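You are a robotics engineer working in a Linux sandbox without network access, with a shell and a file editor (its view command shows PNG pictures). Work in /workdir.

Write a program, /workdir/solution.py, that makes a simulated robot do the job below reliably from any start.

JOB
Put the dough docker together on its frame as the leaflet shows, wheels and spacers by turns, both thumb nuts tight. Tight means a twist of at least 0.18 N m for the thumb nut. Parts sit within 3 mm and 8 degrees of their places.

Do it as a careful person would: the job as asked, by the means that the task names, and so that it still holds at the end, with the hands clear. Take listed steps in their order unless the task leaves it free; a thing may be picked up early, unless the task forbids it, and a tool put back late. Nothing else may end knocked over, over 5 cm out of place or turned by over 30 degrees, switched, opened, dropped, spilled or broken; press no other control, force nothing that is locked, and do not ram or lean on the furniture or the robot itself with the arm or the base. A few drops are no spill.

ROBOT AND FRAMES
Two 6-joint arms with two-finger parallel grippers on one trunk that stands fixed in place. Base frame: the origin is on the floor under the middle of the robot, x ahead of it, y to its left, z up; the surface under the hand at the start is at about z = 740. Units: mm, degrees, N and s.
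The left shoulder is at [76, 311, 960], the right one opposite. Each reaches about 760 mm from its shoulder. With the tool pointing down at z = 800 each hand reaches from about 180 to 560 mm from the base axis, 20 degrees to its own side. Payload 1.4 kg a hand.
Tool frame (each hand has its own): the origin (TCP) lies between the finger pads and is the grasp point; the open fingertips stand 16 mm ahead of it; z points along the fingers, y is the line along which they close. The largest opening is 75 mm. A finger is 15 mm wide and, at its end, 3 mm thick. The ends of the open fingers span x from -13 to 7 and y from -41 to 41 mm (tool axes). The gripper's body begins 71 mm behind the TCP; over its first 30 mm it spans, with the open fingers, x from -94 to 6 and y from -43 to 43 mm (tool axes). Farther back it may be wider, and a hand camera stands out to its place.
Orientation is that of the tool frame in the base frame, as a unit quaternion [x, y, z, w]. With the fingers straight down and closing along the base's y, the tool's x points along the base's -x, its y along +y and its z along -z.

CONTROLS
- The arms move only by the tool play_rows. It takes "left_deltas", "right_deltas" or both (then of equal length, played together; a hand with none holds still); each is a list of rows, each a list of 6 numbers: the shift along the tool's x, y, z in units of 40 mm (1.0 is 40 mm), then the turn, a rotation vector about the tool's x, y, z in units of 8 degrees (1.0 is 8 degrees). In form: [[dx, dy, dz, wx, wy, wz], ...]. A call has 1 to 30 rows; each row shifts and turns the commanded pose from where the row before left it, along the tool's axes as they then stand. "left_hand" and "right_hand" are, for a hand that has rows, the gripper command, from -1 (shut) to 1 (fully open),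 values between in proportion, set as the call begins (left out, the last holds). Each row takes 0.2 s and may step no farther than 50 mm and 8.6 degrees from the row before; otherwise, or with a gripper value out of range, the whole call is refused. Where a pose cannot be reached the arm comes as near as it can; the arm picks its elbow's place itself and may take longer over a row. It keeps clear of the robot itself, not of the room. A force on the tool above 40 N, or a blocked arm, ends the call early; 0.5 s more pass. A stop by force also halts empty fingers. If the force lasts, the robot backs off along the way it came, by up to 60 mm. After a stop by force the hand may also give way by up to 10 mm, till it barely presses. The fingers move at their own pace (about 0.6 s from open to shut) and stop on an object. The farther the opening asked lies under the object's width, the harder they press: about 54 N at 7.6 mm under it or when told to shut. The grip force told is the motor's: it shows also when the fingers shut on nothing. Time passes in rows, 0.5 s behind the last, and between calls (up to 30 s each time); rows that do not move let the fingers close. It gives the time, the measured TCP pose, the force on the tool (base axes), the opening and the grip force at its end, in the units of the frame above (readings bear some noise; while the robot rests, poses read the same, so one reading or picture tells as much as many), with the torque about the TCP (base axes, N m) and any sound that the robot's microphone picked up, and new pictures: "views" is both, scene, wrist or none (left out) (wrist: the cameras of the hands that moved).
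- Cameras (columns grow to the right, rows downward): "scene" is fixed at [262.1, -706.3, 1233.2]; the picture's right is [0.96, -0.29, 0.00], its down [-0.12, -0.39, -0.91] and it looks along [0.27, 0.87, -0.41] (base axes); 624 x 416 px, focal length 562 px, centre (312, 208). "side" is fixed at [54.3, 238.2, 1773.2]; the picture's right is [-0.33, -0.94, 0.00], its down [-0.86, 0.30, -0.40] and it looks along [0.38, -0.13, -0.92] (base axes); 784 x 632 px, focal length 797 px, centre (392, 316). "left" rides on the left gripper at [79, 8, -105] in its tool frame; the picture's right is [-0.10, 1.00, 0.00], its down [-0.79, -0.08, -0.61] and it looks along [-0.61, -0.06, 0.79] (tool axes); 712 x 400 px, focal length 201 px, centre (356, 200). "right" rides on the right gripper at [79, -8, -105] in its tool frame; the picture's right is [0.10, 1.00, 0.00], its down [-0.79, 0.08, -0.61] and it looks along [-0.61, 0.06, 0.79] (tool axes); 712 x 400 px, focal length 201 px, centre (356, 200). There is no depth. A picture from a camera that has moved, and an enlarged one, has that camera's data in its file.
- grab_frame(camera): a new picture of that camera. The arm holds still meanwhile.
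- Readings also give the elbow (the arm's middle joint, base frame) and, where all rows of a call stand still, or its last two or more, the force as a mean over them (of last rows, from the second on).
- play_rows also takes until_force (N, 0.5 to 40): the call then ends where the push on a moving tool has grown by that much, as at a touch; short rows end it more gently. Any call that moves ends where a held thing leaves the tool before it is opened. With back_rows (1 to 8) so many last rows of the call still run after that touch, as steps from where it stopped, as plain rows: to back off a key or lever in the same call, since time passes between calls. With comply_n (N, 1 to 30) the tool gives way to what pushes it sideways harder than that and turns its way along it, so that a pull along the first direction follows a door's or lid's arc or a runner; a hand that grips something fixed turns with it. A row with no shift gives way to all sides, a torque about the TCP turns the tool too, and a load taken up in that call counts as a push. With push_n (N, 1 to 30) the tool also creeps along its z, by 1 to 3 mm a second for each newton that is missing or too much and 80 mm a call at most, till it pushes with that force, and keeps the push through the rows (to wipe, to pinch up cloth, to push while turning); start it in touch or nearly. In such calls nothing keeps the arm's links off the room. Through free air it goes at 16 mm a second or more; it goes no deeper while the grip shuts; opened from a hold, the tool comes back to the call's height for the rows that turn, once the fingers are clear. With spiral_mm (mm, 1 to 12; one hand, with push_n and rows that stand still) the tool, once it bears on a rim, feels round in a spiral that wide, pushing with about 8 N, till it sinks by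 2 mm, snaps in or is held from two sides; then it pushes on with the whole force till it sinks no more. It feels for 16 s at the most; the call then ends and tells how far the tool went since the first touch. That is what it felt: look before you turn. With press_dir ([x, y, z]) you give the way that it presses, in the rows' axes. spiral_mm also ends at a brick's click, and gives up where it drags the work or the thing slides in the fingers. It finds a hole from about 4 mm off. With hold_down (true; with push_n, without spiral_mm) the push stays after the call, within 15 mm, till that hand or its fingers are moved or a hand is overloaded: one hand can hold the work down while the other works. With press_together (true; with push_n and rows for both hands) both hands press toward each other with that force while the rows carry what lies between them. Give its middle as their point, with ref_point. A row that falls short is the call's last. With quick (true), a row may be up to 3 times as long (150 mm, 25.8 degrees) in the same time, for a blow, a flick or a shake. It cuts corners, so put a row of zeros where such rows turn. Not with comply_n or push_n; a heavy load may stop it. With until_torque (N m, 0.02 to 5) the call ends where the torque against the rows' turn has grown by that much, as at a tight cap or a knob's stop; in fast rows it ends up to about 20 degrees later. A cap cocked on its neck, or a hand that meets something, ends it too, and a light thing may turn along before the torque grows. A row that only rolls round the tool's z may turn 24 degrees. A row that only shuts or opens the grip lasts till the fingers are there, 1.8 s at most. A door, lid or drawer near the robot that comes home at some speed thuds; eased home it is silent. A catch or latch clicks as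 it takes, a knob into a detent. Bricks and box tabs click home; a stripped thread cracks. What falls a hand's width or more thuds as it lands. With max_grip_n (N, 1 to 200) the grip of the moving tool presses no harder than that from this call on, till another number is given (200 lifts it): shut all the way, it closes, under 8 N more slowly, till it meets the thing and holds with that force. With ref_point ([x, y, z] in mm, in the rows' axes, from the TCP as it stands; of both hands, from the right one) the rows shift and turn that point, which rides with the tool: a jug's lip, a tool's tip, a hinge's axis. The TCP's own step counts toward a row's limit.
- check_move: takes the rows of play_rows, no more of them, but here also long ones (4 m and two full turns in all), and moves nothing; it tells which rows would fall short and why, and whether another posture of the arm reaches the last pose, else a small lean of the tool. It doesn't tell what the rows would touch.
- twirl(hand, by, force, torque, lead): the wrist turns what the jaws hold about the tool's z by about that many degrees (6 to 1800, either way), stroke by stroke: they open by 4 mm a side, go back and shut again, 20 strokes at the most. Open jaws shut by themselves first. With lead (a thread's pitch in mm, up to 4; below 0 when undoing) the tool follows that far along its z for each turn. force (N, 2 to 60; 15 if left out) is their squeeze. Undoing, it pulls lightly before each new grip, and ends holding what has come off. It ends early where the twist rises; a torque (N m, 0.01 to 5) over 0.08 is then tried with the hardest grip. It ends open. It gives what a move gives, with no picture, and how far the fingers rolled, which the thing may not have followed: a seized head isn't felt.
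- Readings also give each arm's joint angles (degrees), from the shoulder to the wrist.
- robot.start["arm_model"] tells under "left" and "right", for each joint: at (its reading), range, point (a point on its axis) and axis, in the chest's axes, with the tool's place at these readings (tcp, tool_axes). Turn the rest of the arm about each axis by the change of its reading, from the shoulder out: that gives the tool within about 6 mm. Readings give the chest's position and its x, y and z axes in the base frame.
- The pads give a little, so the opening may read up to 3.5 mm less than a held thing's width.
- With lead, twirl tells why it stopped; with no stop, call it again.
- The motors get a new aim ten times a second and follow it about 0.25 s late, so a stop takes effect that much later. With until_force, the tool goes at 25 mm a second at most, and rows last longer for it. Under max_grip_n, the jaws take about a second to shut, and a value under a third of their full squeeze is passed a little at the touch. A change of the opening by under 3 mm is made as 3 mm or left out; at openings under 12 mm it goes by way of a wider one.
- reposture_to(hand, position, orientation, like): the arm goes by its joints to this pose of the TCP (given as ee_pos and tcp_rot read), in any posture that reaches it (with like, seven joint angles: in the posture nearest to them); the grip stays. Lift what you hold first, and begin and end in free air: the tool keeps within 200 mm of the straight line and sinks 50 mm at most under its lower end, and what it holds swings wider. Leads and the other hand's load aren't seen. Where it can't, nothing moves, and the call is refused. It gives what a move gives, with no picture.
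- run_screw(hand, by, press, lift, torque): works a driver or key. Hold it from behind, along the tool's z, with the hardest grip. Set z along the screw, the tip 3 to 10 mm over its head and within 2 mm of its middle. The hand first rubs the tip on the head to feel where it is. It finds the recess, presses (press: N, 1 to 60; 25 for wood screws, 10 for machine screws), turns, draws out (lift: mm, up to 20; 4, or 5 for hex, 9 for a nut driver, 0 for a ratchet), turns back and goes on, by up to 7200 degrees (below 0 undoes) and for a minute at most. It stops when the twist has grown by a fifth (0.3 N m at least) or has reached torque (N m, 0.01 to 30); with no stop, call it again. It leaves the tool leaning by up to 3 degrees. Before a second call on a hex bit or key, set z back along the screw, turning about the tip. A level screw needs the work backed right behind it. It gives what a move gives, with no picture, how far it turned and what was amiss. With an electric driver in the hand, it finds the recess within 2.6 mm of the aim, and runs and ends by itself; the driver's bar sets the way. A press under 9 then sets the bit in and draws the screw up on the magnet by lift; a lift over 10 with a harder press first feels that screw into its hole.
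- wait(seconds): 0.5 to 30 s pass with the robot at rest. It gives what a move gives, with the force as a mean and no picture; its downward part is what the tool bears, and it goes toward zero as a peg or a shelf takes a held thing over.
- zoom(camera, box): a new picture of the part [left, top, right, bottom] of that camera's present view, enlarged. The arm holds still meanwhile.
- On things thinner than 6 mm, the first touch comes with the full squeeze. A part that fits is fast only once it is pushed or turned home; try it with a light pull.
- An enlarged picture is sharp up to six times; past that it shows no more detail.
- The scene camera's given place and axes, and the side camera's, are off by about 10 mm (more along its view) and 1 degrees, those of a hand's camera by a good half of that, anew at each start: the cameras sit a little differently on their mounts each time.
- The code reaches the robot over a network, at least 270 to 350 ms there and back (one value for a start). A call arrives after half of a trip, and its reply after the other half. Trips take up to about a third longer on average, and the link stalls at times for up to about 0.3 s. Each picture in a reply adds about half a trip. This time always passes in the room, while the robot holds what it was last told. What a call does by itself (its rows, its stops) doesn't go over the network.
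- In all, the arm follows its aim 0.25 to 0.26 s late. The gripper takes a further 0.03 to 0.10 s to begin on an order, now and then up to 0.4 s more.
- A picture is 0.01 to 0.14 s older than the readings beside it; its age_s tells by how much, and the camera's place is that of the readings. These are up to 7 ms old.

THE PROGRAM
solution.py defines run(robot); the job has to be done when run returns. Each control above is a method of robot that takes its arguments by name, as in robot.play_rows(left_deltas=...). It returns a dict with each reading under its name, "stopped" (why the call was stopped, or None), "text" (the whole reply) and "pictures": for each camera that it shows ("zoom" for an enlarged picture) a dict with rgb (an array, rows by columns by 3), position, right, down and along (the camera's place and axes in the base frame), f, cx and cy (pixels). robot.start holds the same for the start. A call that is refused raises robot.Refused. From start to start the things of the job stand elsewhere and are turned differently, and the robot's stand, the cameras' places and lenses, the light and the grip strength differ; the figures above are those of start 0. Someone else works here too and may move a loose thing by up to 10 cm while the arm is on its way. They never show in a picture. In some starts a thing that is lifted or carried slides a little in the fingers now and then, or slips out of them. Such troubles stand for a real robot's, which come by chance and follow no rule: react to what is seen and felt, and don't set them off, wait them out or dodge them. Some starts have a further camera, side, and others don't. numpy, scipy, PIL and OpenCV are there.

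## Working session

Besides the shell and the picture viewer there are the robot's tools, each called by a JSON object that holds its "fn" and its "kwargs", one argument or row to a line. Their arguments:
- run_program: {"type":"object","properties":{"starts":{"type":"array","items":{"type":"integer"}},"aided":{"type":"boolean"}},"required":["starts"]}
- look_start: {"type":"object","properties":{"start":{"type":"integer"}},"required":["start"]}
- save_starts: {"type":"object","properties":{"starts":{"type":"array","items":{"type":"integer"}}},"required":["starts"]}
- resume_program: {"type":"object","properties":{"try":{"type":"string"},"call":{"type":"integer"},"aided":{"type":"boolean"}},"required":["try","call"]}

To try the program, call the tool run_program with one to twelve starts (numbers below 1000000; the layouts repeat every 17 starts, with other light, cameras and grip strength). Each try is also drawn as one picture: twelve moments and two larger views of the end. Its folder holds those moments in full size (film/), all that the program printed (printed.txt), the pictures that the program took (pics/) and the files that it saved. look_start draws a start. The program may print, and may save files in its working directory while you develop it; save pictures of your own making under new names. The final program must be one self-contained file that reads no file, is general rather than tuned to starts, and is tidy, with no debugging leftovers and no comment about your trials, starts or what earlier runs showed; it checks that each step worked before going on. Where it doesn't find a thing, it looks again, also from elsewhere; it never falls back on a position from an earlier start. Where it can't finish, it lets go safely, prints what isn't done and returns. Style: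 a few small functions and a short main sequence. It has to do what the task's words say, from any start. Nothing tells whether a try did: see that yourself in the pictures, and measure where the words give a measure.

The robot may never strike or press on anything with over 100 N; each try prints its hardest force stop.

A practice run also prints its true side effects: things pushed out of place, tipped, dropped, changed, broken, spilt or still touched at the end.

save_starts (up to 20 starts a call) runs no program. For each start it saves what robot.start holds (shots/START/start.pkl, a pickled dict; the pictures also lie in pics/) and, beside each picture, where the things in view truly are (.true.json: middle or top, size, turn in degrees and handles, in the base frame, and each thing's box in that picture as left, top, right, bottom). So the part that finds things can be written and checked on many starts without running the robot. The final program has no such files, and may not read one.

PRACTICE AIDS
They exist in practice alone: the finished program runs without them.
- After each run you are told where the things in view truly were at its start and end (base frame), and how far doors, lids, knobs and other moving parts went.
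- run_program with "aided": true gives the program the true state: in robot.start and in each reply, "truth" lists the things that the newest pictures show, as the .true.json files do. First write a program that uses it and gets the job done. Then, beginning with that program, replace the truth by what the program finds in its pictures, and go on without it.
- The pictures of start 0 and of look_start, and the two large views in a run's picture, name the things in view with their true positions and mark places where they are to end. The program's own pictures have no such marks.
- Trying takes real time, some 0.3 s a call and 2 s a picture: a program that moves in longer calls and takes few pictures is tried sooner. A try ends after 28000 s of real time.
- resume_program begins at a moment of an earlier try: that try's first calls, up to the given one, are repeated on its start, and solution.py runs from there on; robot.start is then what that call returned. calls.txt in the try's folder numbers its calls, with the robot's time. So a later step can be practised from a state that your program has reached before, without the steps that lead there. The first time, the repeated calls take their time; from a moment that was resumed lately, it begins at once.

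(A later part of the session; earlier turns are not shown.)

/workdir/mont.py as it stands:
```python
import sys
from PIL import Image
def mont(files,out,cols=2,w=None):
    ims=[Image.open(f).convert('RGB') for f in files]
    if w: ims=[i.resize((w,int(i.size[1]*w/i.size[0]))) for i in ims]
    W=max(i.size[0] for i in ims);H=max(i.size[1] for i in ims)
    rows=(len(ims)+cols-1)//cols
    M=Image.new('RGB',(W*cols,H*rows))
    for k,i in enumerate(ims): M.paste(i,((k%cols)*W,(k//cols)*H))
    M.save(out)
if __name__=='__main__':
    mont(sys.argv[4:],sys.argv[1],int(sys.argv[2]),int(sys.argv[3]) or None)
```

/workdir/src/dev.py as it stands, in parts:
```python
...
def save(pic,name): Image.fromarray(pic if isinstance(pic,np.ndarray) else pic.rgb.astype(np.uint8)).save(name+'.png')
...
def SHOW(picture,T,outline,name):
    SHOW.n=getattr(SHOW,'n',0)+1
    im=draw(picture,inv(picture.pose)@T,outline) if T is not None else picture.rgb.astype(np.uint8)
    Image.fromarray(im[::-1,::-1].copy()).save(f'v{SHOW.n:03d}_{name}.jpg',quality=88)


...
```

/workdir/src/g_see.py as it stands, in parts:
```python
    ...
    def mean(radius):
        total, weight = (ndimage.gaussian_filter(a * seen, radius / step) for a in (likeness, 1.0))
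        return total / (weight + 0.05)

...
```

View /workdir/a.png

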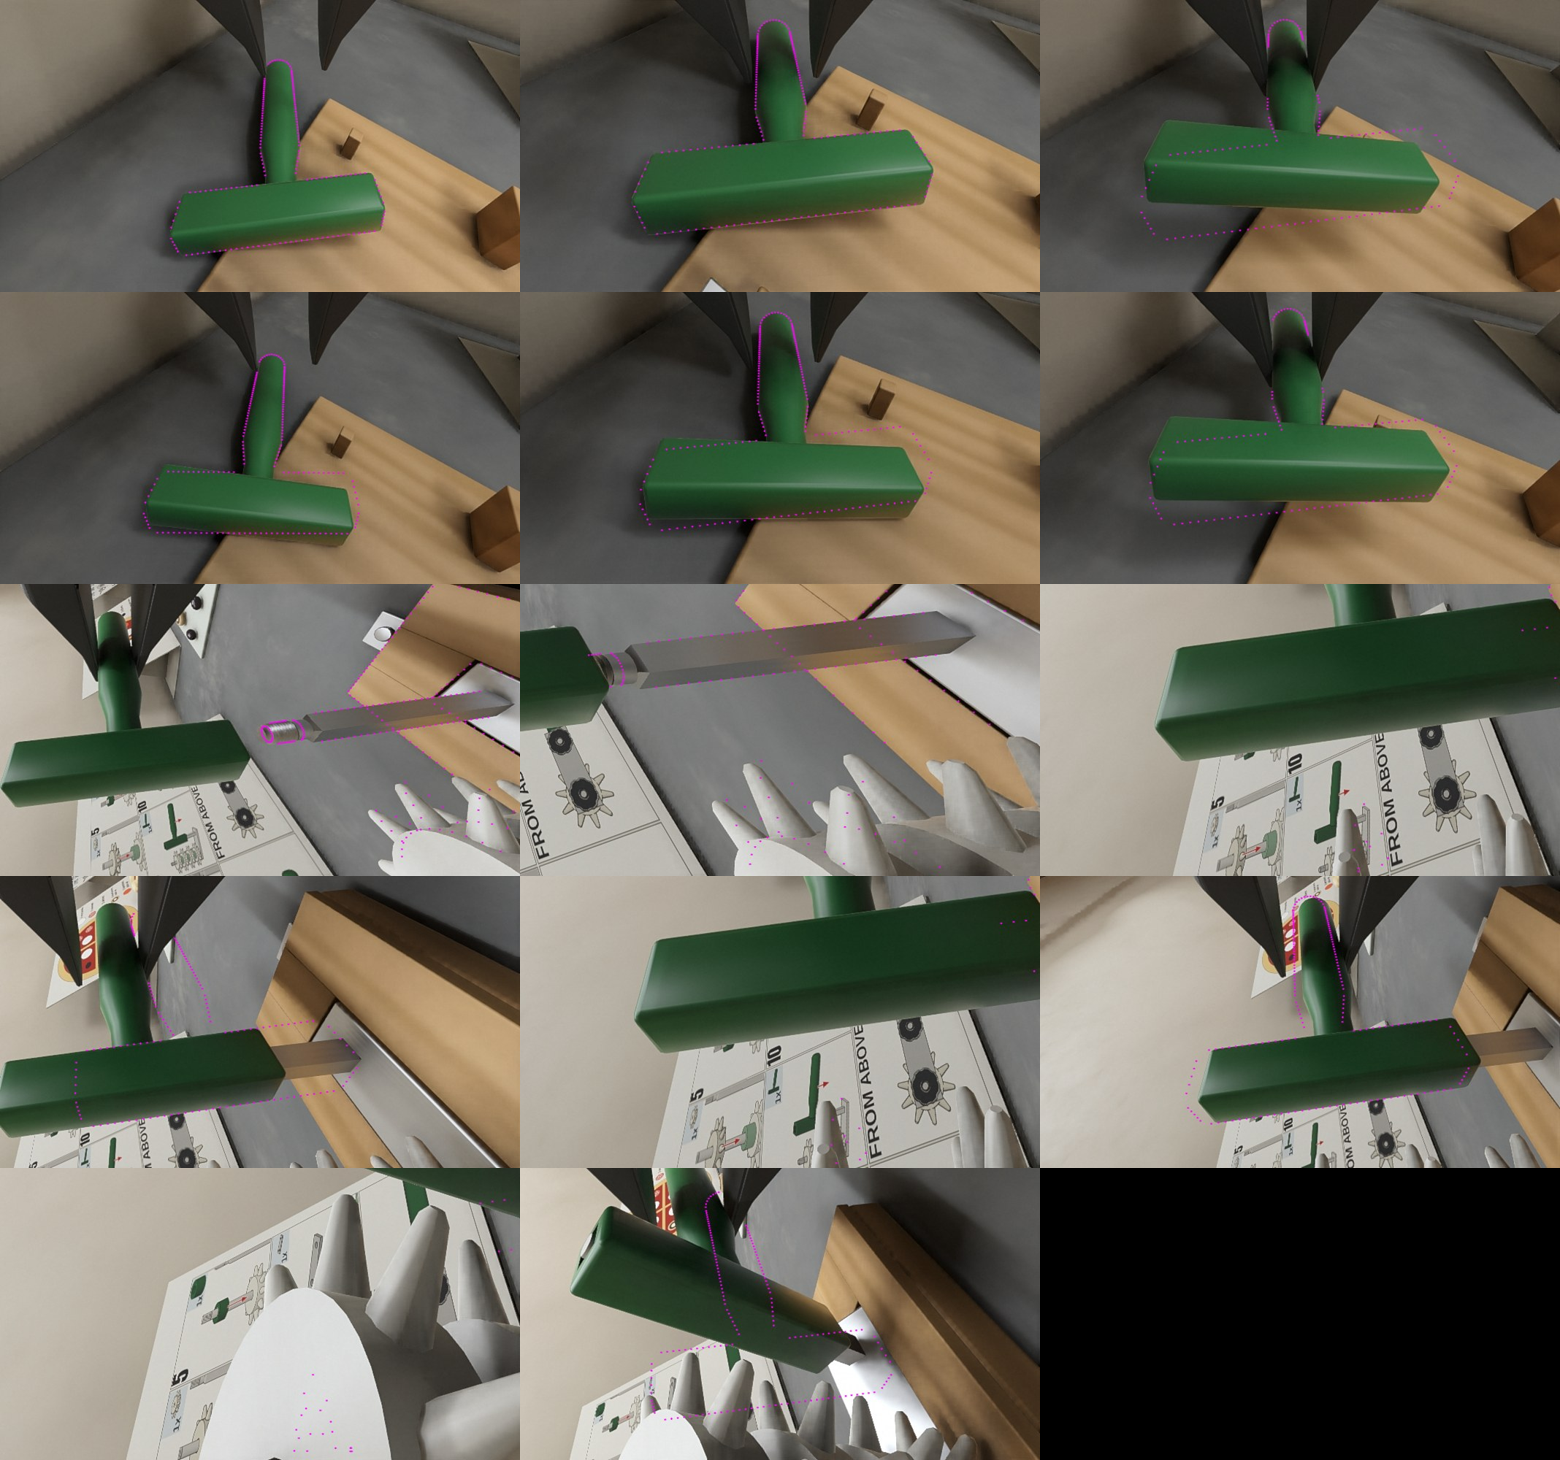

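```bash
cd /workdir && for s in 1 2 3 7 8 12 14; do echo "== $s"; awk '/CHECKPOINT step6/{f=1} /CHECKPOINT step7/{f=0} f' runs/027_start$s/log.txt | grep -E "^plan|descent|down|lower|found|TROUBLE|CAUGHT|width" | cut -c1-150;  awk '/CHECKPOINT step6/{f=1} /CHECKPOINT step7/{f=0} f' runs/027_start$s/log.txt | grep sight | tail -2 | cut -c1-220; done
```

```text
== 1
plan ha@538,382 l c7.0 t13 h65 ->378,-80 y-149 T89 t 508.90
TROUBLE a handle is no longer where it was
plan ha@591,389 l c3.7 t24 h-97 t 532.60
plan ha@594,389 l c6.5 t40 h-14 ->362,-63 y-120 T89 t 539.50
  width 17.60
plan ha@364,-66 l c2.4 t25 h-63 t 578.90
  width 21.80
  descent cost 1.03 gap 1.00 heading -114.95
  lower 13 0 [-0.22  0.95 -9.43] [ -0.51   0.76 -17.51] [-0.8, 0.4, -0.1]
  lower 19 0 [ -0.51   0.76 -17.51] [  0.28   1.2  -24.05] [-2.3, 2.1, 1.1]
  down 37.79 [ -0.96   0.61 -37.57] [-1.4, 1.2, 0.0]
  down 51.53 [ -1.46   0.   -49.42] [0.1, 0.7, 0.1]
  down 65.27 [ -1.02   0.54 -63.94] [-3.0, 3.7, 2.7]
  down 79.02 [ -1.2    0.11 -77.95] [-0.2, 0.6, 0.2]
  down 92.76 [ -1.68   0.45 -91.16] [1.1, 1.6, 1.7]
  down 106.50 [  -1.07    0.77 -105.69] [-0.8, 1.0, 0.6]
  found [-0.01 -0.35 -0.14] 0.07
  sight 0.64 [-5.23 -1.   -0.06] [-1.08  0.36 -0.62] error [-0.04 -0.54 -4.41] miss [ 0.6  -0.55  4.21] ('true', [0.0, -81.0, 98.0], 'tilts', 180, 0, 'yaws', -89.0, -91.0)
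  sight 0.84 [-4.74 -0.25 -0.61] [-1.1   0.34 -0.62] miss [ 0.3  -0.13  2.66] ('true', [0.0, -81.0, -6.0], 'tilts', 180, 0, 'yaws', -90.0, -91.0)
== 2
plan ha@384,59 l c6.2 t39 h37 ->301,-38 y-30 T89 t 522.70
  width 17.50
plan ha@302,-36 l c2.2 t25 h21 t 564.00
  width 22.00
  descent cost 1.11 gap 1.00 heading -114.65
  lower 13 0 [ 0.73  0.65 -8.58] [  0.33   1.13 -20.12] [-1.5, 1.3, -0.2]
  lower 19 0 [  0.33   1.13 -20.12] [ -1.11  -0.94 -21.9 ] [-2.4, 3.8, 1.9]
  down 36.00 [ -1.38   0.03 -35.43] [-0.1, 1.0, 0.9]
  down 50.10 [ -0.15   0.06 -49.25] [-0.8, 1.3, -0.4]
  down 64.20 [ -1.25   0.02 -63.84] [-1.0, 1.1, 0.1]
  down 78.30 [ -0.27   1.34 -76.65] [0.4, -0.7, -1.8]
  down 92.40 [ -1.84   0.31 -91.83] [-0.6, 1.7, 1.4]
  down 106.50 [  -0.62    1.09 -105.31] [-1.6, 1.2, 1.6]
  found [-1.18  0.8   0.41] 0.67
  sight 0.69 [-3.14 -2.73 -2.82] [-0.97  0.92 -0.84] error [0.63 0.48 5.28] miss [1.87 1.37 1.15] ('true', [1.0, -81.0, 105.0], 'tilts', 180, 0, 'yaws', -90.0, -91.0)
  sight 0.75 [-2.08 -1.45 -2.73] [-0.98  0.93 -0.84] miss [0.25 1.94 0.56] ('true', [-1.0, -81.0, -7.0], 'tilts', 179, 0, 'yaws', -91.0, -91.0)
== 3
plan ha@613,62 l c6.2 t45 h0 ->321,-16 y29 T89 t 491.40
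  width 17.70
plan ha@321,-15 l c2.1 t16 h72 t 530.70
  width 21.90
  descent cost 0.84 gap 1.00 heading -105.16
  lower 13 0 [ 0.45  0.28 -9.3 ] [  0.58  -0.08 -18.83] [-1.4, 2.5, 0.7]
  lower 19 0 [  0.58  -0.08 -18.83] [  1.2    0.06 -24.14] [-0.8, 1.4, -0.3]
  down 37.86 [  0.57  -0.37 -38.44] [-3.5, 4.6, 3.3]
  down 51.59 [ -0.5    0.04 -50.98] [-0.8, 1.5, 0.3]
  down 65.32 [ -0.35  -0.93 -63.82] [-0.6, -0.6, 1.4]
  down 79.05 [ -0.1    0.05 -78.72] [-1.4, 1.7, 0.4]
  down 92.77 [ -0.13  -0.65 -93.32] [-0.9, 1.4, 1.6]
  down 106.50 [  -0.01   -0.22 -106.65] [-1.0, 1.1, 0.7]
  found [ 0.48 -0.    0.51] 0.81
  sight 0.79 [-2.44  0.16 -1.82] [-0.9   0.55 -0.03] error [0.26 0.66 1.66] miss [ 1.28  1.68 -1.81] ('true', [0.0, -80.0, 102.0], 'tilts', 180, 0, 'yaws', -90.0, -90.0)
  sight 0.77 [-2.79  0.4  -1.71] [-0.83  0.53 -0.02] miss [ 0.78 -0.4   2.31] ('true', [1.0, -81.0, -7.0], 'tilts', 179, 0, 'yaws', -90.0, -90.0)
== 7
plan ha@524,319 l c2.3 t15 h10 t 477.10
  width 22.00
  descent cost 0.64 gap 1.00 heading -105.38
  lower 13 0 [ 0.68 -0.3  -9.78] [ -0.52  -1.04 -17.  ] [-1.7, 1.9, 2.0]
  lower 19 0 [ -0.52  -1.04 -17.  ] [  0.37  -0.38 -24.71] [-1.0, 1.3, 0.4]
  down 38.34 [  0.23  -0.18 -37.47] [-1.2, 0.1, -0.5]
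  down 51.98 [  0.11   0.15 -52.79] [-0.7, 1.3, 0.6]
  down 65.61 [ -0.12  -0.2  -65.32] [-0.2, -0.4, -0.5]
  down 79.24 [  0.57  -1.15 -79.22] [-0.1, 0.4, 0.7]
  down 92.87 [  0.96  -0.79 -94.3 ] [-1.1, 1.9, 0.5]
  down 106.50 [   0.66   -0.97 -106.2 ] [-1.6, 2.6, 1.9]
  found [-0.16  0.05  0.05] 1.05
  sight 0.75 [-1.4  -1.17 -1.24] [-0.7  -0.07 -0.79] error [0.81 0.24 4.24] miss [1.02 1.   0.08] ('true', [-1.0, -80.0, 106.0], 'tilts', 179, 0, 'yaws', -91.0, -90.0)
  sight 0.83 [-0.72 -1.25 -1.46] [-0.7  -0.08 -0.82] miss [ 0.61 -0.39  0.87] ('true', [0.0, -81.0, -7.0], 'tilts', 179, 0, 'yaws', -90.0, -90.0)
== 8
plan ha@414,152 l c6.5 t20 h-75 ->362,-69 y-120 T89 t 446.90
  width 17.50
TROUBLE the left arm was stopped: stopped in row 22 (left hand): the held thing left the tool; the commanded pose is now the measured one
plan ha@372,-65 l c2.5 t25 h-60 t 484.00
  width 21.70
  descent cost 0.96 gap 1.00 heading -115.83
  lower 13 0 [ -0.13   1.87 -10.2 ] [ -0.51   0.77 -19.35] [0.2, 0.2, 1.7]
  lower 19 0 [ -0.51   0.77 -19.35] [ -0.16   1.7  -23.69] [0.1, 0.0, -0.3]
  down 37.49 [ -0.76   1.64 -39.26] [-1.1, 1.1, 1.3]
  down 51.29 [ -0.82   1.13 -53.87] [-2.1, 3.3, 1.7]
  down 65.10 [ -0.26   1.45 -66.42] [0.0, 1.5, 0.4]
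  down 78.90 [ -1.54   0.15 -80.71] [-2.2, 3.1, 1.7]
  down 92.70 [ -1.74   0.54 -93.99] [-1.8, 2.9, 2.0]
  down 106.50 [  -0.42    0.54 -107.27] [0.0, 1.0, 1.0]
  found [-0.56  0.8  -0.11] 0.75
  sight 0.83 [-2.03 -1.42  0.26] [-0.64  0.14 -0.22] error [-0.93 -0.47  4.86] miss [ 0.09 -0.57  0.53] ('true', [-1.0, -81.0, 105.0], 'tilts', 180, 0, 'yaws', -90.0, -91.0)
  sight 0.76 [-1.68 -2.    1.42] [-0.57  0.13 -0.23] miss [ 0.54 -1.12  2.58] ('true', [1.0, -81.0, -7.0], 'tilts', 179, 0, 'yaws', -90.0, -90.0)
== 12
plan ha@308,209 l c2.0 t-11 h-19 t 533.90
  width 22.00
  descent cost 0.73 gap 1.00 heading -82.88
  lower 13 0 [ 0.62 -0.82 -8.83] [  0.48   0.39 -20.13] [-0.8, 1.5, -0.2]
  lower 19 0 [  0.48   0.39 -20.13] [  0.51  -0.13 -21.62] [-0.9, -0.3, -0.2]
  down 35.76 [ -0.58  -0.36 -35.21] [-1.8, 2.5, 1.5]
  down 49.91 [ -0.22  -0.48 -51.44] [-1.1, 0.0, 0.3]
  down 64.06 [  0.61   0.56 -63.67] [-0.8, 0.8, 1.7]
  down 78.21 [ -0.96  -0.94 -77.63] [0.2, 0.0, 0.2]
  down 92.35 [ -0.68  -1.67 -92.68] [-0.2, 2.4, 1.6]
  down 106.50 [   0.19   -1.68 -105.7 ] [-1.7, 2.3, 0.7]
  found [ 1.46 -0.25  0.25] 0.84
  sight 0.84 [-2.77 -0.41 -3.65] [-0.47  0.5  -1.14] error [-1.    0.23  4.33] miss [-0.2   1.58  0.15] ('true', [-3.0, -81.0, 105.0], 'tilts', 179, 0, 'yaws', -90.0, -91.0)
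  sight 0.78 [-3.43 -1.55 -3.68] [-0.39  0.48 -1.13] miss [-0.23 -1.77  0.22] ('true', [-1.0, -81.0, -7.0], 'tilts', 179, 0, 'yaws', -91.0, -91.0)
== 14
plan ha@445,63 r c6.1 t34 h-49 ->315,93 y0 T89 t 449.40
  width 17.70
plan ha@316,93 l c2.1 t16 h33 t 487.70
  width 21.80
  descent cost 0.98 gap 1.00 heading -104.44
  lower 13 0 [  0.84  -0.79 -11.27] [  0.41  -0.89 -16.46] [0.2, 0.5, -0.1]
  lower 19 0 [  0.41  -0.89 -16.46] [  0.59  -0.28 -22.85] [-0.3, 1.7, -0.2]
  down 36.79 [  0.47  -1.58 -35.06] [2.0, -2.8, -4.0]
  down 50.73 [ -0.07  -0.42 -48.96] [-1.8, 4.4, 2.5]
  down 64.67 [  0.38   0.18 -63.08] [0.0, -0.6, 0.4]
  down 78.62 [ -0.07   0.73 -76.76] [-1.3, 2.0, -0.4]
  down 92.56 [ -0.22   0.74 -90.77] [-0.1, 1.1, 0.7]
  down 106.50 [  -0.37    1.16 -105.38] [-1.5, 2.8, 1.2]
  found [-0.31 -0.26 -0.11] 0.21
  sight 0.74 [-5.33 -1.96 -1.03] [-0.54  0.05 -0.42] error [ 0.81 -0.32  3.05] miss [-0.15  0.21 -0.08] ('true', [0.0, -81.0, 105.0], 'tilts', 180, 0, 'yaws', -90.0, -91.0)
  sight 0.87 [-5.5  -1.2  -2.04] [-0.54  0.05 -0.43] miss [-0.51  0.35  2.26] ('true', [-1.0, -81.0, -7.0], 'tilts', 180, 0, 'yaws', -90.0, -91.0)
```

```bash
cd /workdir && awk '/CHECKPOINT step7/{f=1} f' runs/027_start1/log.txt | grep -vE "measure side plate 0\.[789]|neighbour" | cut -c1-190 | sed 's/(.true., //; s/.tilts., //; s/.yaws., //' | awk 'NR<=45 || /TROUBLE|plan|SEATED|found|lower|descent/' | head -120
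```

```text
CHECKPOINT step7 call 441 time 633.00
plan si@386,313 l c2.4 t42 h76 t 633.00
  identify side plate [386.13 313.96] 1.00 [384.05 312.65 762.59]
  approach [-2.08 -1.31  0.42] 0.87 cost 0.81
  at hold [-0.46 -0.11 -0.21]
  width 25.00
  descent cost 0.95 gap 1 heading -89.83
  sight 0.78 [-1.36 -2.71  0.23] [-0.08  0.36 -0.36] error [-0.34  4.35  8.14] miss [-1.52  2.54 -7.26] [0.0, 3.0, 67.0], 1, 0, 90.0, -91.0)
  sight 0.85 [-1.4  -2.23  0.44] [-0.03  0.21 -0.51] error [-0.29  3.88  7.94] miss [-1.52  2.53 -7.25] [0.0, 3.0, 67.0], 1, 0, 90.0, -91.0)
  sight 0.85 [-1.54 -2.42  0.23] [-0.07  0.15 -0.57] error [ 1.25 -0.2   4.08] miss [ 1.01 -1.41 -0.33] [1.0, -2.0, 62.0], 0, 0, 90.0, -91.0)
  sight 0.86 [-1.4  -2.4   0.46] [-0.16  0.04 -0.61] error [ 0.52 -2.62  0.81] miss [ 0.59 -2.76 -2.96] [1.0, -5.0, 59.0], 1, 0, 89.0, -91.0)
  sight 0.91 [-0.5  -1.23  0.57] [-0.17  0.02 -0.57] error [-0.37 -2.76  3.38] miss [ 0.55 -1.53 -0.45] [0.0, -5.0, 62.0], 0, 0, 89.0, -91.0)
  sight 0.92 [ 0.03 -0.47  0.18] [-0.13 -0.01 -0.54] error [ 1.35 -0.87  4.26] miss [ 1.87 -0.15 -0.08] [1.0, -3.0, 63.0], 0, 0, 89.0, -91.0)
  sight 0.89 [-0.02 -0.91  0.28] [-0.13 -0.04 -0.53] error [1.36 1.07 0.74] miss [ 1.34  0.5  -3.12] [1.0, -2.0, 59.0], 0, 0, 90.0, -91.0)
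  sight 0.90 [-1.05 -1.72  0.22] [-0.18  0.02 -0.59] error [1.26 0.81 3.12] miss [ 0.21 -0.23 -0.93] [1.0, -2.0, 61.0], 1, 0, 90.0, -91.0)
  sight 0.88 [-1.61 -2.3   0.45] [-0.13  0.06 -0.68] error [ 1.59 -0.76  4.07] miss [ 1.04 -1.27  0.33] [2.0, -3.0, 63.0], 0, 0, 90.0, -91.0)
  sight 0.87 [-1.43 -1.87  0.08] [-0.12  0.01 -0.7 ] error [-0.27 -1.37  6.  ] miss [-0.07 -0.98  1.68] [0.0, -4.0, 64.0], 0, 0, 89.0, -91.0)
  sight 0.87 [-0.81 -1.57  0.22] [-0.16 -0.08 -0.64] error [-0.86 -1.05  2.14] miss [-0.2  -0.83 -1.72] [-1.0, -4.0, 60.0], 0, 0, 89.0, -91.0)
  sight 0.88 [-0.59 -1.69  0.36] [-0.22 -0.04 -0.65] error [-0.97  0.21  1.21] miss [-0.72  0.08 -2.6 ] [-1.0, -2.0, 59.0], 1, 0, 89.0, -91.0)
  peck [ 1.1  -0.58  0.88]
  sight 0.87 [-0.11 -0.74  0.65] [-0.25 -0.06 -0.62] error [ 2.12 -1.58  3.33] miss [ 2.52 -0.62 -0.36] [2.0, -4.0, 62.0], 1, 0, 90.0, -91.0)
  sight 0.91 [-0.58 -1.36  0.42] [-0.24 -0.06 -0.67] error [ 0.81 -0.46  6.3 ] miss [ 0.34 -1.26  2.07] [1.0, -3.0, 65.0], 0, 0, 89.0, -91.0)
  peck [ 3.08 -1.51  0.62]
  sight 0.91 [-1.45 -2.64  0.25] [-0.23 -0.03 -0.84] error [ 0.09 -1.04  7.85] miss [-0.77 -2.23  3.66] [0.0, -4.0, 66.0], 1, 0, 89.0, -91.0)
  peck [ 2.59 -0.37  0.71]
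  sight 0.89 [-1.56 -2.84  0.33] [-0.27 -0.03 -0.85] error [ 0.08 -0.36  2.09] miss [-0.01 -0.65 -1.84] [0.0, -3.0, 60.0], 0, 0, 89.0, -91.0)
  peck [ 3.42 -1.93  1.  ]
  sight 0.92 [-1.74 -2.93  0.19] [-0.25  0.14 -0.89] error [ 0.87 -1.15  1.95] miss [ 0.74 -1.15 -2.16] [1.0, -4.0, 60.0], 0, 0, 89.0, -91.0)
  sight 0.91 [-1.32 -2.7  -0.02] [-0.24  0.23 -0.96] error [ 0.96 -1.3   2.85] miss [ 1.39 -1.06 -1.32] [1.0, -4.0, 61.0], 0, 0, 89.0, -91.0)
  sight 0.93 [-0.36 -1.42  0.23] [-0.26  0.31 -0.98] error [ 0.21 -0.4   1.6 ] miss [ 1.09  0.58 -2.17] [0.0, -3.0, 60.0], 0, 0, 89.0, -91.0)
  peck [ 1.4  -1.13  0.55]
  sight 0.92 [-0.54 -1.48  0.38] [-0.25  0.31 -1.  ] error [ 0.01 -0.25  1.61] miss [-0.13 -0.21 -2.19] [0.0, -3.0, 60.0], 0, 0, 89.0, -91.0)
  peck [ 1.11 -0.05  0.7 ]
  sight 0.90 [-0.6  -1.87  0.44] [-0.26  0.34 -0.99] error [ 0.26 -0.31  3.17] miss [ 0.26 -0.61 -0.71] [0.0, -3.0, 61.0], 0, 0, 89.0, -91.0)
  peck [ 1.56 -0.08  0.48]
  sight 0.94 [-0.68 -1.72  0.35] [-0.27  0.36 -1.  ] error [1.22 0.14 1.98] miss [ 1.11 -0.08 -2.15] [1.0, -3.0, 60.0], 1, 0, 89.0, -91.0)
  sight 0.90 [-1.12 -2.18  0.4 ] [-0.22  0.34 -1.04] error [ 2.52 -0.84  6.86] miss [ 2.03 -1.29  2.94] [2.0, -4.0, 65.0], 0, 0, 89.0, -91.0)
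  sight 0.93 [-1.51 -3.14  0.5 ] [-0.24  0.31 -1.1 ] error [-0.47  1.33  1.07] miss [-0.86  0.29 -2.8 ] [-1.0, -2.0, 59.0], 0, 0, 89.0, -91.0)
  sight 0.91 [-1.42 -2.92  0.24] [-0.16  0.33 -1.07] error [ 1.57 -0.76  6.6 ] miss [ 1.59 -0.59  2.36] [1.0, -4.0, 65.0], 1, 0, 89.0, -91.0)
  sight 0.89 [-1.6  -3.19  0.09] [-0.15  0.35 -1.09] error [ 1.1  -0.78  3.78] miss [ 0.94 -1.13 -0.31] [1.0, -4.0, 62.0], 0, 0, 89.0, -91.0)
  sight 0.88 [-1.37 -2.81  0.38] [-0.19  0.37 -1.1 ] error [ 0.86 -1.07  1.36] miss [ 1.07 -0.83 -2.32] [1.0, -4.0, 60.0], 0, 0, 89.0, -91.0)
  sight 0.88 [-0.76 -1.92  0.3 ] [-0.26  0.35 -1.09] error [ 0.11 -1.32  1.13] miss [ 0.71 -0.49 -2.9 ] [0.0, -4.0, 59.0], 0, 0, 89.0, -91.0)
  sight 0.89 [-0.25 -1.25  0.38] [-0.26  0.37 -1.03] error [ 0.87 -1.26  0.9 ] miss [ 1.35 -0.72 -3.02] [1.0, -4.0, 59.0], 0, 0, 89.0, -91.0)
  sight 0.90 [-0.17 -1.36  0.3 ] [-0.24  0.37 -1.  ] error [ 0.05 -0.12  0.84] miss [ 0.17 -0.18 -3.17] [0.0, -3.0, 59.0], 0, 0, 89.0, -91.0)
  peck [ 0.94 -0.18  0.85]
TROUBLE the side plate would not go on its stud
plan si@381,306 l c2.2 t42 h77 t 837.50
  descent cost 0.87 gap 1 heading -90.17
TROUBLE the side plate would not go on its stud
plan si@382,306 l c2.4 t40 h77 t 1046.20
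  descent cost 0.94 gap 1 heading -90.04
TROUBLE the side plate would not go on its stud
plan si@380,303 l c2.7 t42 h78 t 1253.20
  descent cost 0.86 gap 1 heading -89.78
TROUBLE the side plate would not go on its stud
plan si@381,297 l c2.6 t42 h79 t 1469.30
plan si@381,297 l c3.4 t43 h78 t 1470.50
  descent cost 0.70 gap 1 heading -89.63
  lower 13 0 [  0.26   1.08 -12.19] [  1.15   1.82 -12.48] [-4.4, 2.5, 1.0]
  lower 13 1 [  0.96   2.07 -10.01] [  1.78   1.6  -12.92] [2.8, -0.7, 3.9]
  lower 13 2 [ -0.48   0.9  -11.92] [  0.26   1.33 -17.02] [-0.2, 0.1, 0.3]
  found [1.28 1.48 1.  ] 3.08
SEATED side plate t 1522.30
plan th@422,247 l c1.9 t39 h62 t 1522.30
  descent cost 0.90 gap 1 heading -42.07
  found [ 1.15 -0.75  8.89] 0.30
SEATED thumb nut t 1578.30
  found [0.43 0.05 9.54] 0.12
  found [0.27 0.09 8.07] 0.12
  found [0.44 0.06 6.45] 0.09
  found [-0.54  0.28  5.08] 0.12
  found [-0.7   0.16  3.37] 0.30
  found [-0.65  0.06  2.23] 0.61
TROUBLE no thumb nut was found where a hand can take it
TROUBLE no thumb nut was found where a hand can take it
TROUBLE no thumb nut was found where a hand can take it
TROUBLE no thumb nut was found where a hand can take it
TROUBLE no thumb nut was found where a hand can take it
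TROUBLE no thumb nut was found where a hand can take it
TROUBLE no thumb nut was found where a hand can take it
```

```bash
cd /workdir && ls runs/027_start1/v*.jpg | grep -n "side" | head -8; f=$(ls runs/027_start1/v*.jpg | grep -n "m_side" | sed -n 3p | cut -d: -f1); ls runs/027_start1/v*.jpg | sed -n "$f,$((f+4))p;$((f+41)),$((f+42))p" > l.txt; cat l.txt; python3 mont.py a.png 2 712 $(head -3 l.txt) $(tail -3 l.txt)
```

```text
16:runs/027_start1/v016_id_side .jpg
150:runs/027_start1/v150_id_side .jpg
151:runs/027_start1/v151_m_side .jpg
152:runs/027_start1/v152_m_side .jpg
153:runs/027_start1/v153_m_side .jpg
156:runs/027_start1/v156_m_side .jpg
158:runs/027_start1/v158_m_side .jpg
160:runs/027_start1/v160_m_side .jpg
runs/027_start1/v153_m_side .jpg
runs/027_start1/v154_tips.jpg
runs/027_start1/v155_tips.jpg
runs/027_start1/v156_m_side .jpg
runs/027_start1/v157_tips.jpg
runs/027_start1/v194_m_side .jpg
runs/027_start1/v195_tips.jpgTraceback (most recent call last):
  File "/workdir/mont.py", line 12, in <module>
    mont(sys.argv[4:],sys.argv[1],int(sys.argv[2]),int(sys.argv[3]) or None)
    ~~~~^^^^^^^^^^^^^^^^^^^^^^^^^^^^^^^^^^^^^^^^^^^^^^^^^^^^^^^^^^^^^^^^^^^^
  File "/workdir/mont.py", line 4, in mont
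    ims=[Image.open(f).convert('RGB') for f in files]
         ~~~~~~~~~~^^^
    fp = builtins.open(filename, "rb")
FileNotFoundError: [Errno 2] No such file or directory: 'runs/027_start1/v153_m_side'
```

View /workdir/a.png

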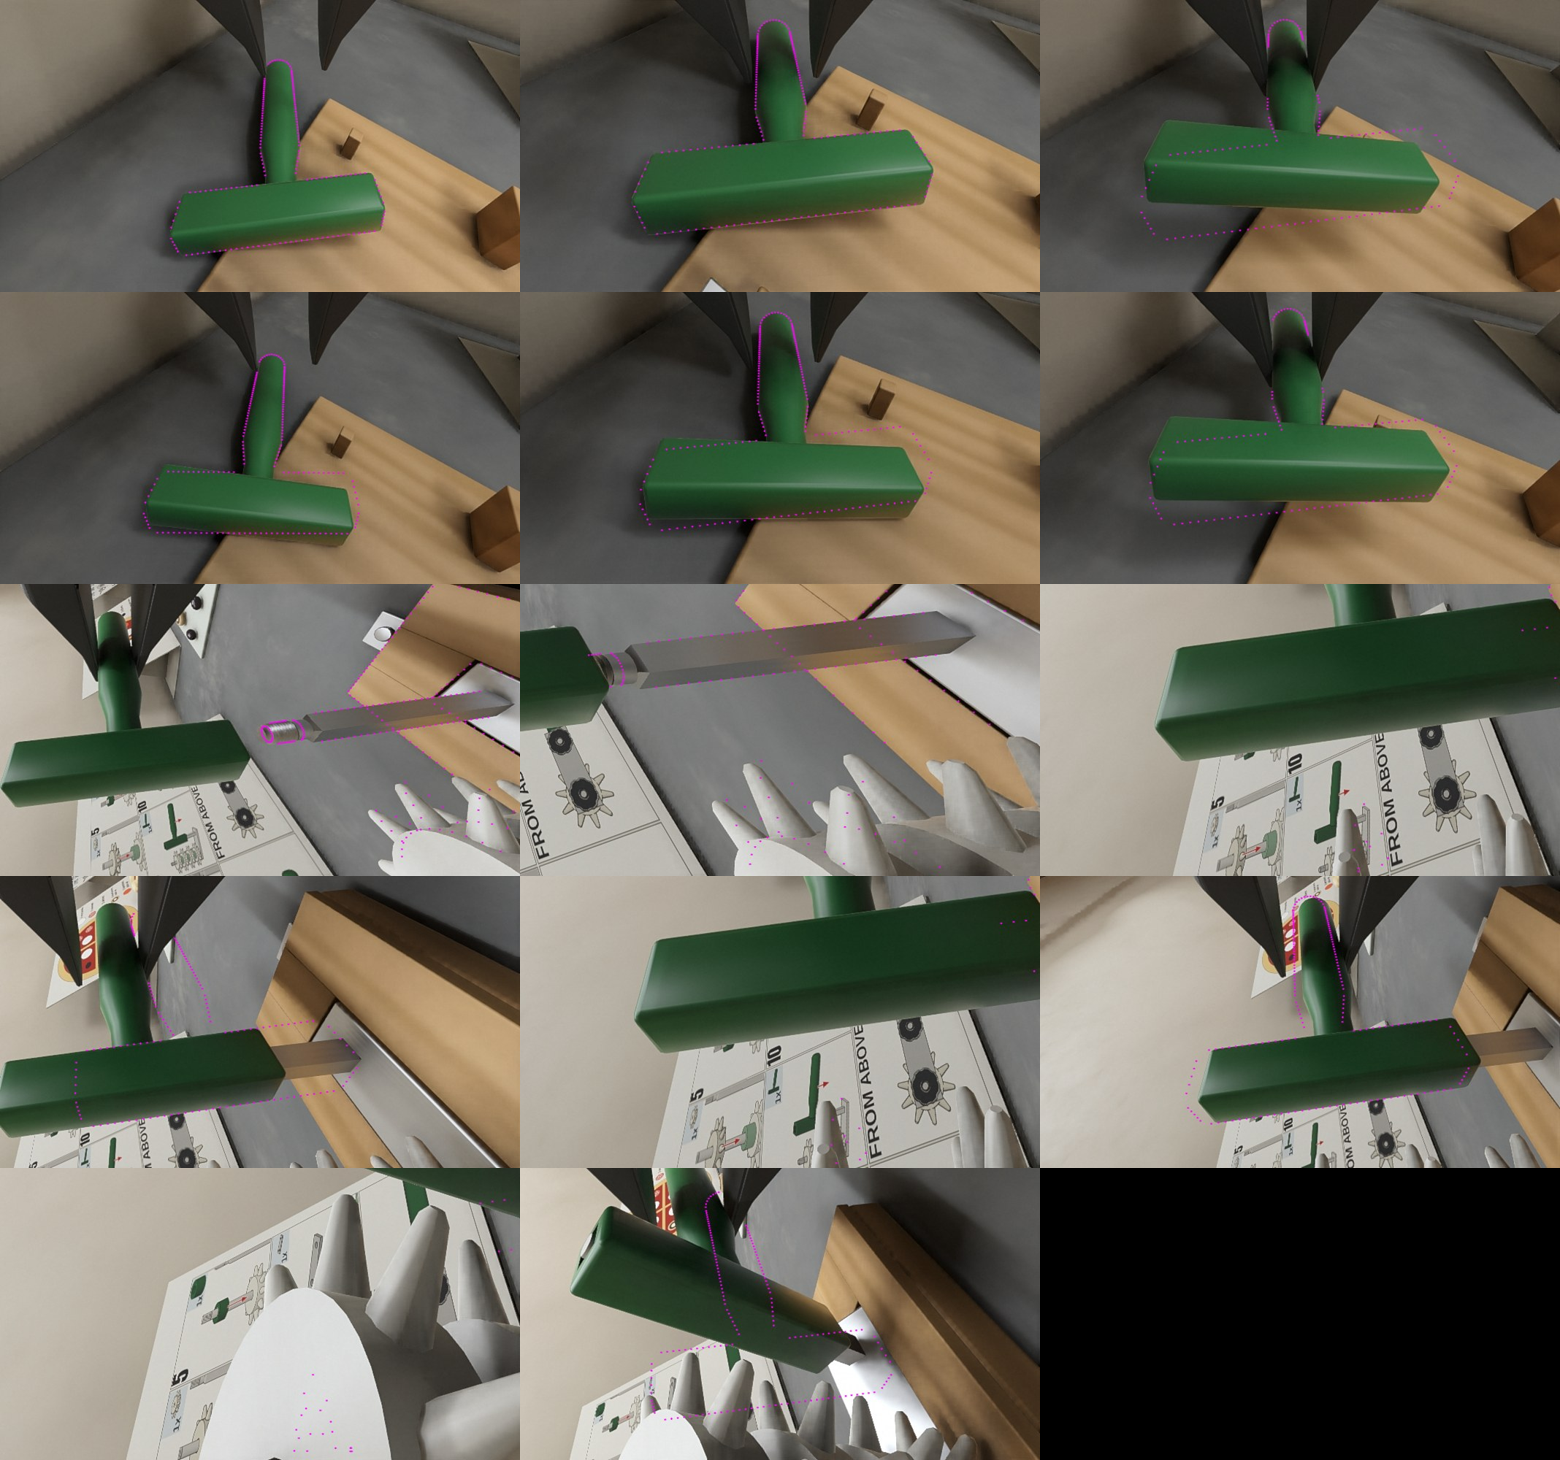

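```bash
cd /workdir && sed -i "s/{name}.jpg'/{name.strip()}.jpg'/" src/dev.py && cd runs/027_start1 && python3 ../../mont.py ../../a.png 2 712 v153* v154* v155* v157* v194* v195*
```

```text
(no output)
```

View /workdir/a.png

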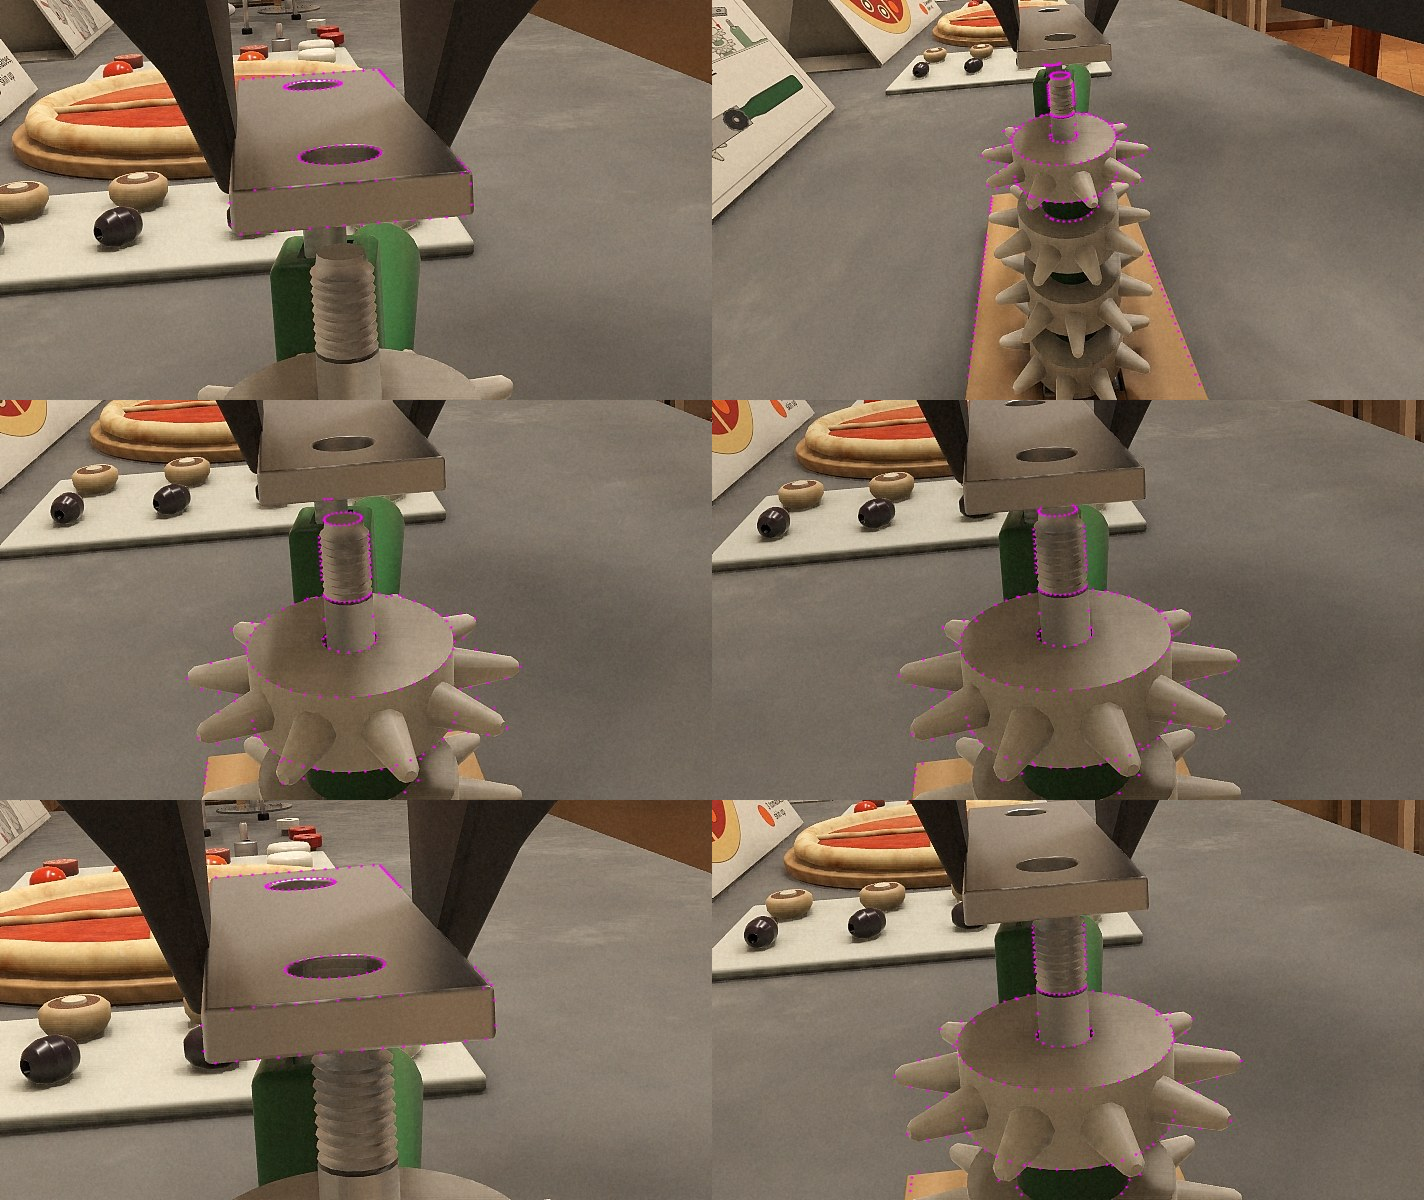

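```bash
cd /workdir && cat > bias.py <<'EOF'
import re,glob,sys,numpy as np,collections
np.set_printoptions(precision=2,suppress=True,linewidth=200)
D=collections.defaultdict(list)
for f in sorted(glob.glob(f'runs/{sys.argv[1]}/log.txt')):
    rows=[];kind=None
    def flush():
        global rows
        if rows:
            a=np.array(rows);D[kind].append(np.median(a,0))
            if kind in sys.argv[2:]:print(f.split('/')[1],kind,len(a),'h',head,'t',tilt,np.median(a,0),a.std(0))
        rows=[]
    for l in open(f):
        if l.startswith('plan'):flush();kind=l.split()[1][:2];tilt=(l.split()+['']*5)[4]
        if 'descent cost' in l:head=float(l.split()[-1])
        m=re.search(r"error \[(.*?)\].*'true', \[(.*?)\].*'yaws', (.*?), (.*?)\)",l)
        if m:
            e=np.array(m[1].split(),float);t=np.array(m[2].split(','),float)
            if e[2]>9:continue
            y=np.radians(float(m[4])+90.3)
            if kind=='ha':continue
            if kind!='si':t[:2]-=np.sign(t[1])*26*np.array([-np.sin(y),np.cos(y)])
            d=t[:2]-e[:2];h=np.radians(head)
            rows.append([d@[np.cos(h),np.sin(h)],d@[-np.sin(h),np.cos(h)],t[2]-e[2]])
    flush()
for k,v in D.items():v=np.array(v);print(k,len(v),'ahead,left,z',v.mean(0),v.std(0))
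EOF
python3 bias.py '027_*' si th
```

```text
027_start1 si 32 h -89.83 t t42 [ 2.69 -0.1  58.17] [0.53 0.28 0.36]
027_start1 si 29 h -90.17 t t42 [ 2.9  -0.11 58.3 ] [0.51 0.3  0.27]
027_start1 si 32 h -90.04 t t40 [ 2.99 -0.07 58.24] [0.28 0.31 0.34]
027_start1 si 30 h -89.78 t t42 [ 3.04 -0.41 58.16] [0.42 0.32 0.27]
027_start1 si 2 h -89.63 t t43 [ 1.39  0.06 58.62] [0.38 0.13 0.02]
027_start1 th 6 h -42.07 t t39 [-0.39  0.18 64.37] [0.31 0.37 0.24]
027_start12 si 3 h -90.73 t t37 [ 0.31  0.99 58.93] [0.44 0.29 0.31]
027_start12 th 2 h -32.96 t t37 [-0.37 -0.09 64.16] [0.24 0.15 0.1 ]
027_start12 th 5 h -31.19 t t37 [ 1.31 -0.78 63.49] [0.36 0.32 0.37]
027_start14 si 2 h -87.75 t t38 [-0.46  0.08 59.09] [0.21 0.28 0.3 ]
027_start14 th 2 h -44.6 t t38 [-0.91 -0.31 64.79] [0.04 0.19 0.27]
027_start2 si 5 h -89.7 t t43 [ 2.2   0.27 58.38] [0.62 0.25 0.18]
027_start2 th 6 h -35.83 t t37 [-0.59  0.25 64.2 ] [0.23 0.71 0.27]
027_start3 si 12 h -88.67 t t42 [ 2.75 -0.69 58.39] [0.63 0.28 0.32]
027_start3 th 2 h -40.56 t t37 [-0.81 -0.06 64.31] [0.18 0.14 0.12]
027_start6 th 2 h 31.5 t t39 [ 0.   -0.35 63.91] [0.16 0.2  0.31]
027_start6 th 4 h 25.99 t t43 [-0.31  0.03 64.  ] [0.8  0.7  0.44]
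027_start7 si 3 h -88.9 t t42 [ 0.47  0.65 58.39] [0.49 0.23 0.23]
027_start7 si 8 h -89.22 t t42 [ 0.93  0.57 58.28] [0.27 0.26 0.29]
027_start7 th 2 h 33.13 t t39 [ 0.38 -0.15 64.29] [0.12 0.36 0.14]
027_start8 si 8 h -90.85 t t37 [ 1.39  0.44 58.86] [0.56 0.26 0.39]
027_start8 th 4 h 22.97 t t42 [-0.15  0.11 63.81] [0.54 0.29 0.13]
027_start8 th 4 h -43.36 t t38 [ 0.52 -0.48 63.47] [0.39 0.65 0.47]
wh 33 ahead,left,z [ 0.3   0.08 62.37] [0.38 0.34 0.26]
sp 24 ahead,left,z [ 0.13 -0.01 62.5 ] [0.33 0.39 0.22]
si 12 ahead,left,z [ 1.72  0.14 58.49] [1.16 0.45 0.3 ]
th 11 ahead,left,z [-0.12 -0.15 64.07] [0.62 0.29 0.37]
```

```bash
cd /workdir && ls runs/027_start1/pics | wc -l; ls runs/027_start1/pics | sed -n '1,3p;400,406p'; cat runs/027_start1/pics/$(ls runs/027_start1/pics | grep json | sed -n 200p); du -sh runs; df -h /workdir | tail -1; sed -n 440,462p runs/027_start1/calls.txt | tr '\n' ';'
```

```text
1256
000_left.json
000_left.png
000_right.json
1288_zoom.png
128_zoom.json
128_zoom.png
1291_zoom.json
1291_zoom.png
1292_zoom.json
1292_zoom.png
{"position": [413.1, 55.9, 926.9], "right": [0.7297, 0.6822, 0.0454], "down": [0.1329, -0.2066, 0.9694], "along": [0.6707, -0.7014, -0.2414], "f": 862.4, "cx": 433.6, "cy": 381.9, "age_s": 0.023}4.0G	runs
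/dev/vda        252G  5.5G   76G   7% /
440 630.9 s zoom;441 633.0 s play_rows;442 640.0 s play_rows;443 643.4 s play_rows;444 643.9 s zoom;445 644.5 s zoom;446 645.1 s zoom;447 646.6 s play_rows;448 648.1 s play_rows;449 648.5 s zoom;450 650.6 s play_rows;451 653.0 s play_rows;452 654.5 s play_rows;453 654.9 s zoom;454 655.4 s zoom;455 662.5 s play_rows;456 664.4 s play_rows;457 664.8 s zoom;458 665.3 s zoom;459 665.9 s zoom;460 666.5 s zoom;461 667.8 s play_rows;462 669.3 s play_rows;
```

```bash
cd /workdir && python3 - <<'EOF'
from PIL import Image
a=Image.open('runs/027_start1/pics/449_zoom.png').rotate(180);b=Image.open('runs/027_start1/pics/458_zoom.png').rotate(180);c=Image.open('runs/027_start1/pics/465_zoom.png').rotate(180) if 0 else None
print(a.size)
W=Image.new('RGB',(1424,1200))
W.paste(a,(0,0));W.paste(b,(712,0))
W.paste(b.crop((190,120,310,255)).resize((712,800),Image.BICUBIC),(0,400));W.paste(b.crop((390,120,510,255)).resize((712,800),Image.BICUBIC),(712,400))
W.save('a.png')
EOF
```

```text
Traceback (most recent call last):
  File "<stdin>", line 2, in <module>
FileNotFoundError: [Errno 2] No such file or directory: 'runs/027_start1/pics/449_zoom.png'
```

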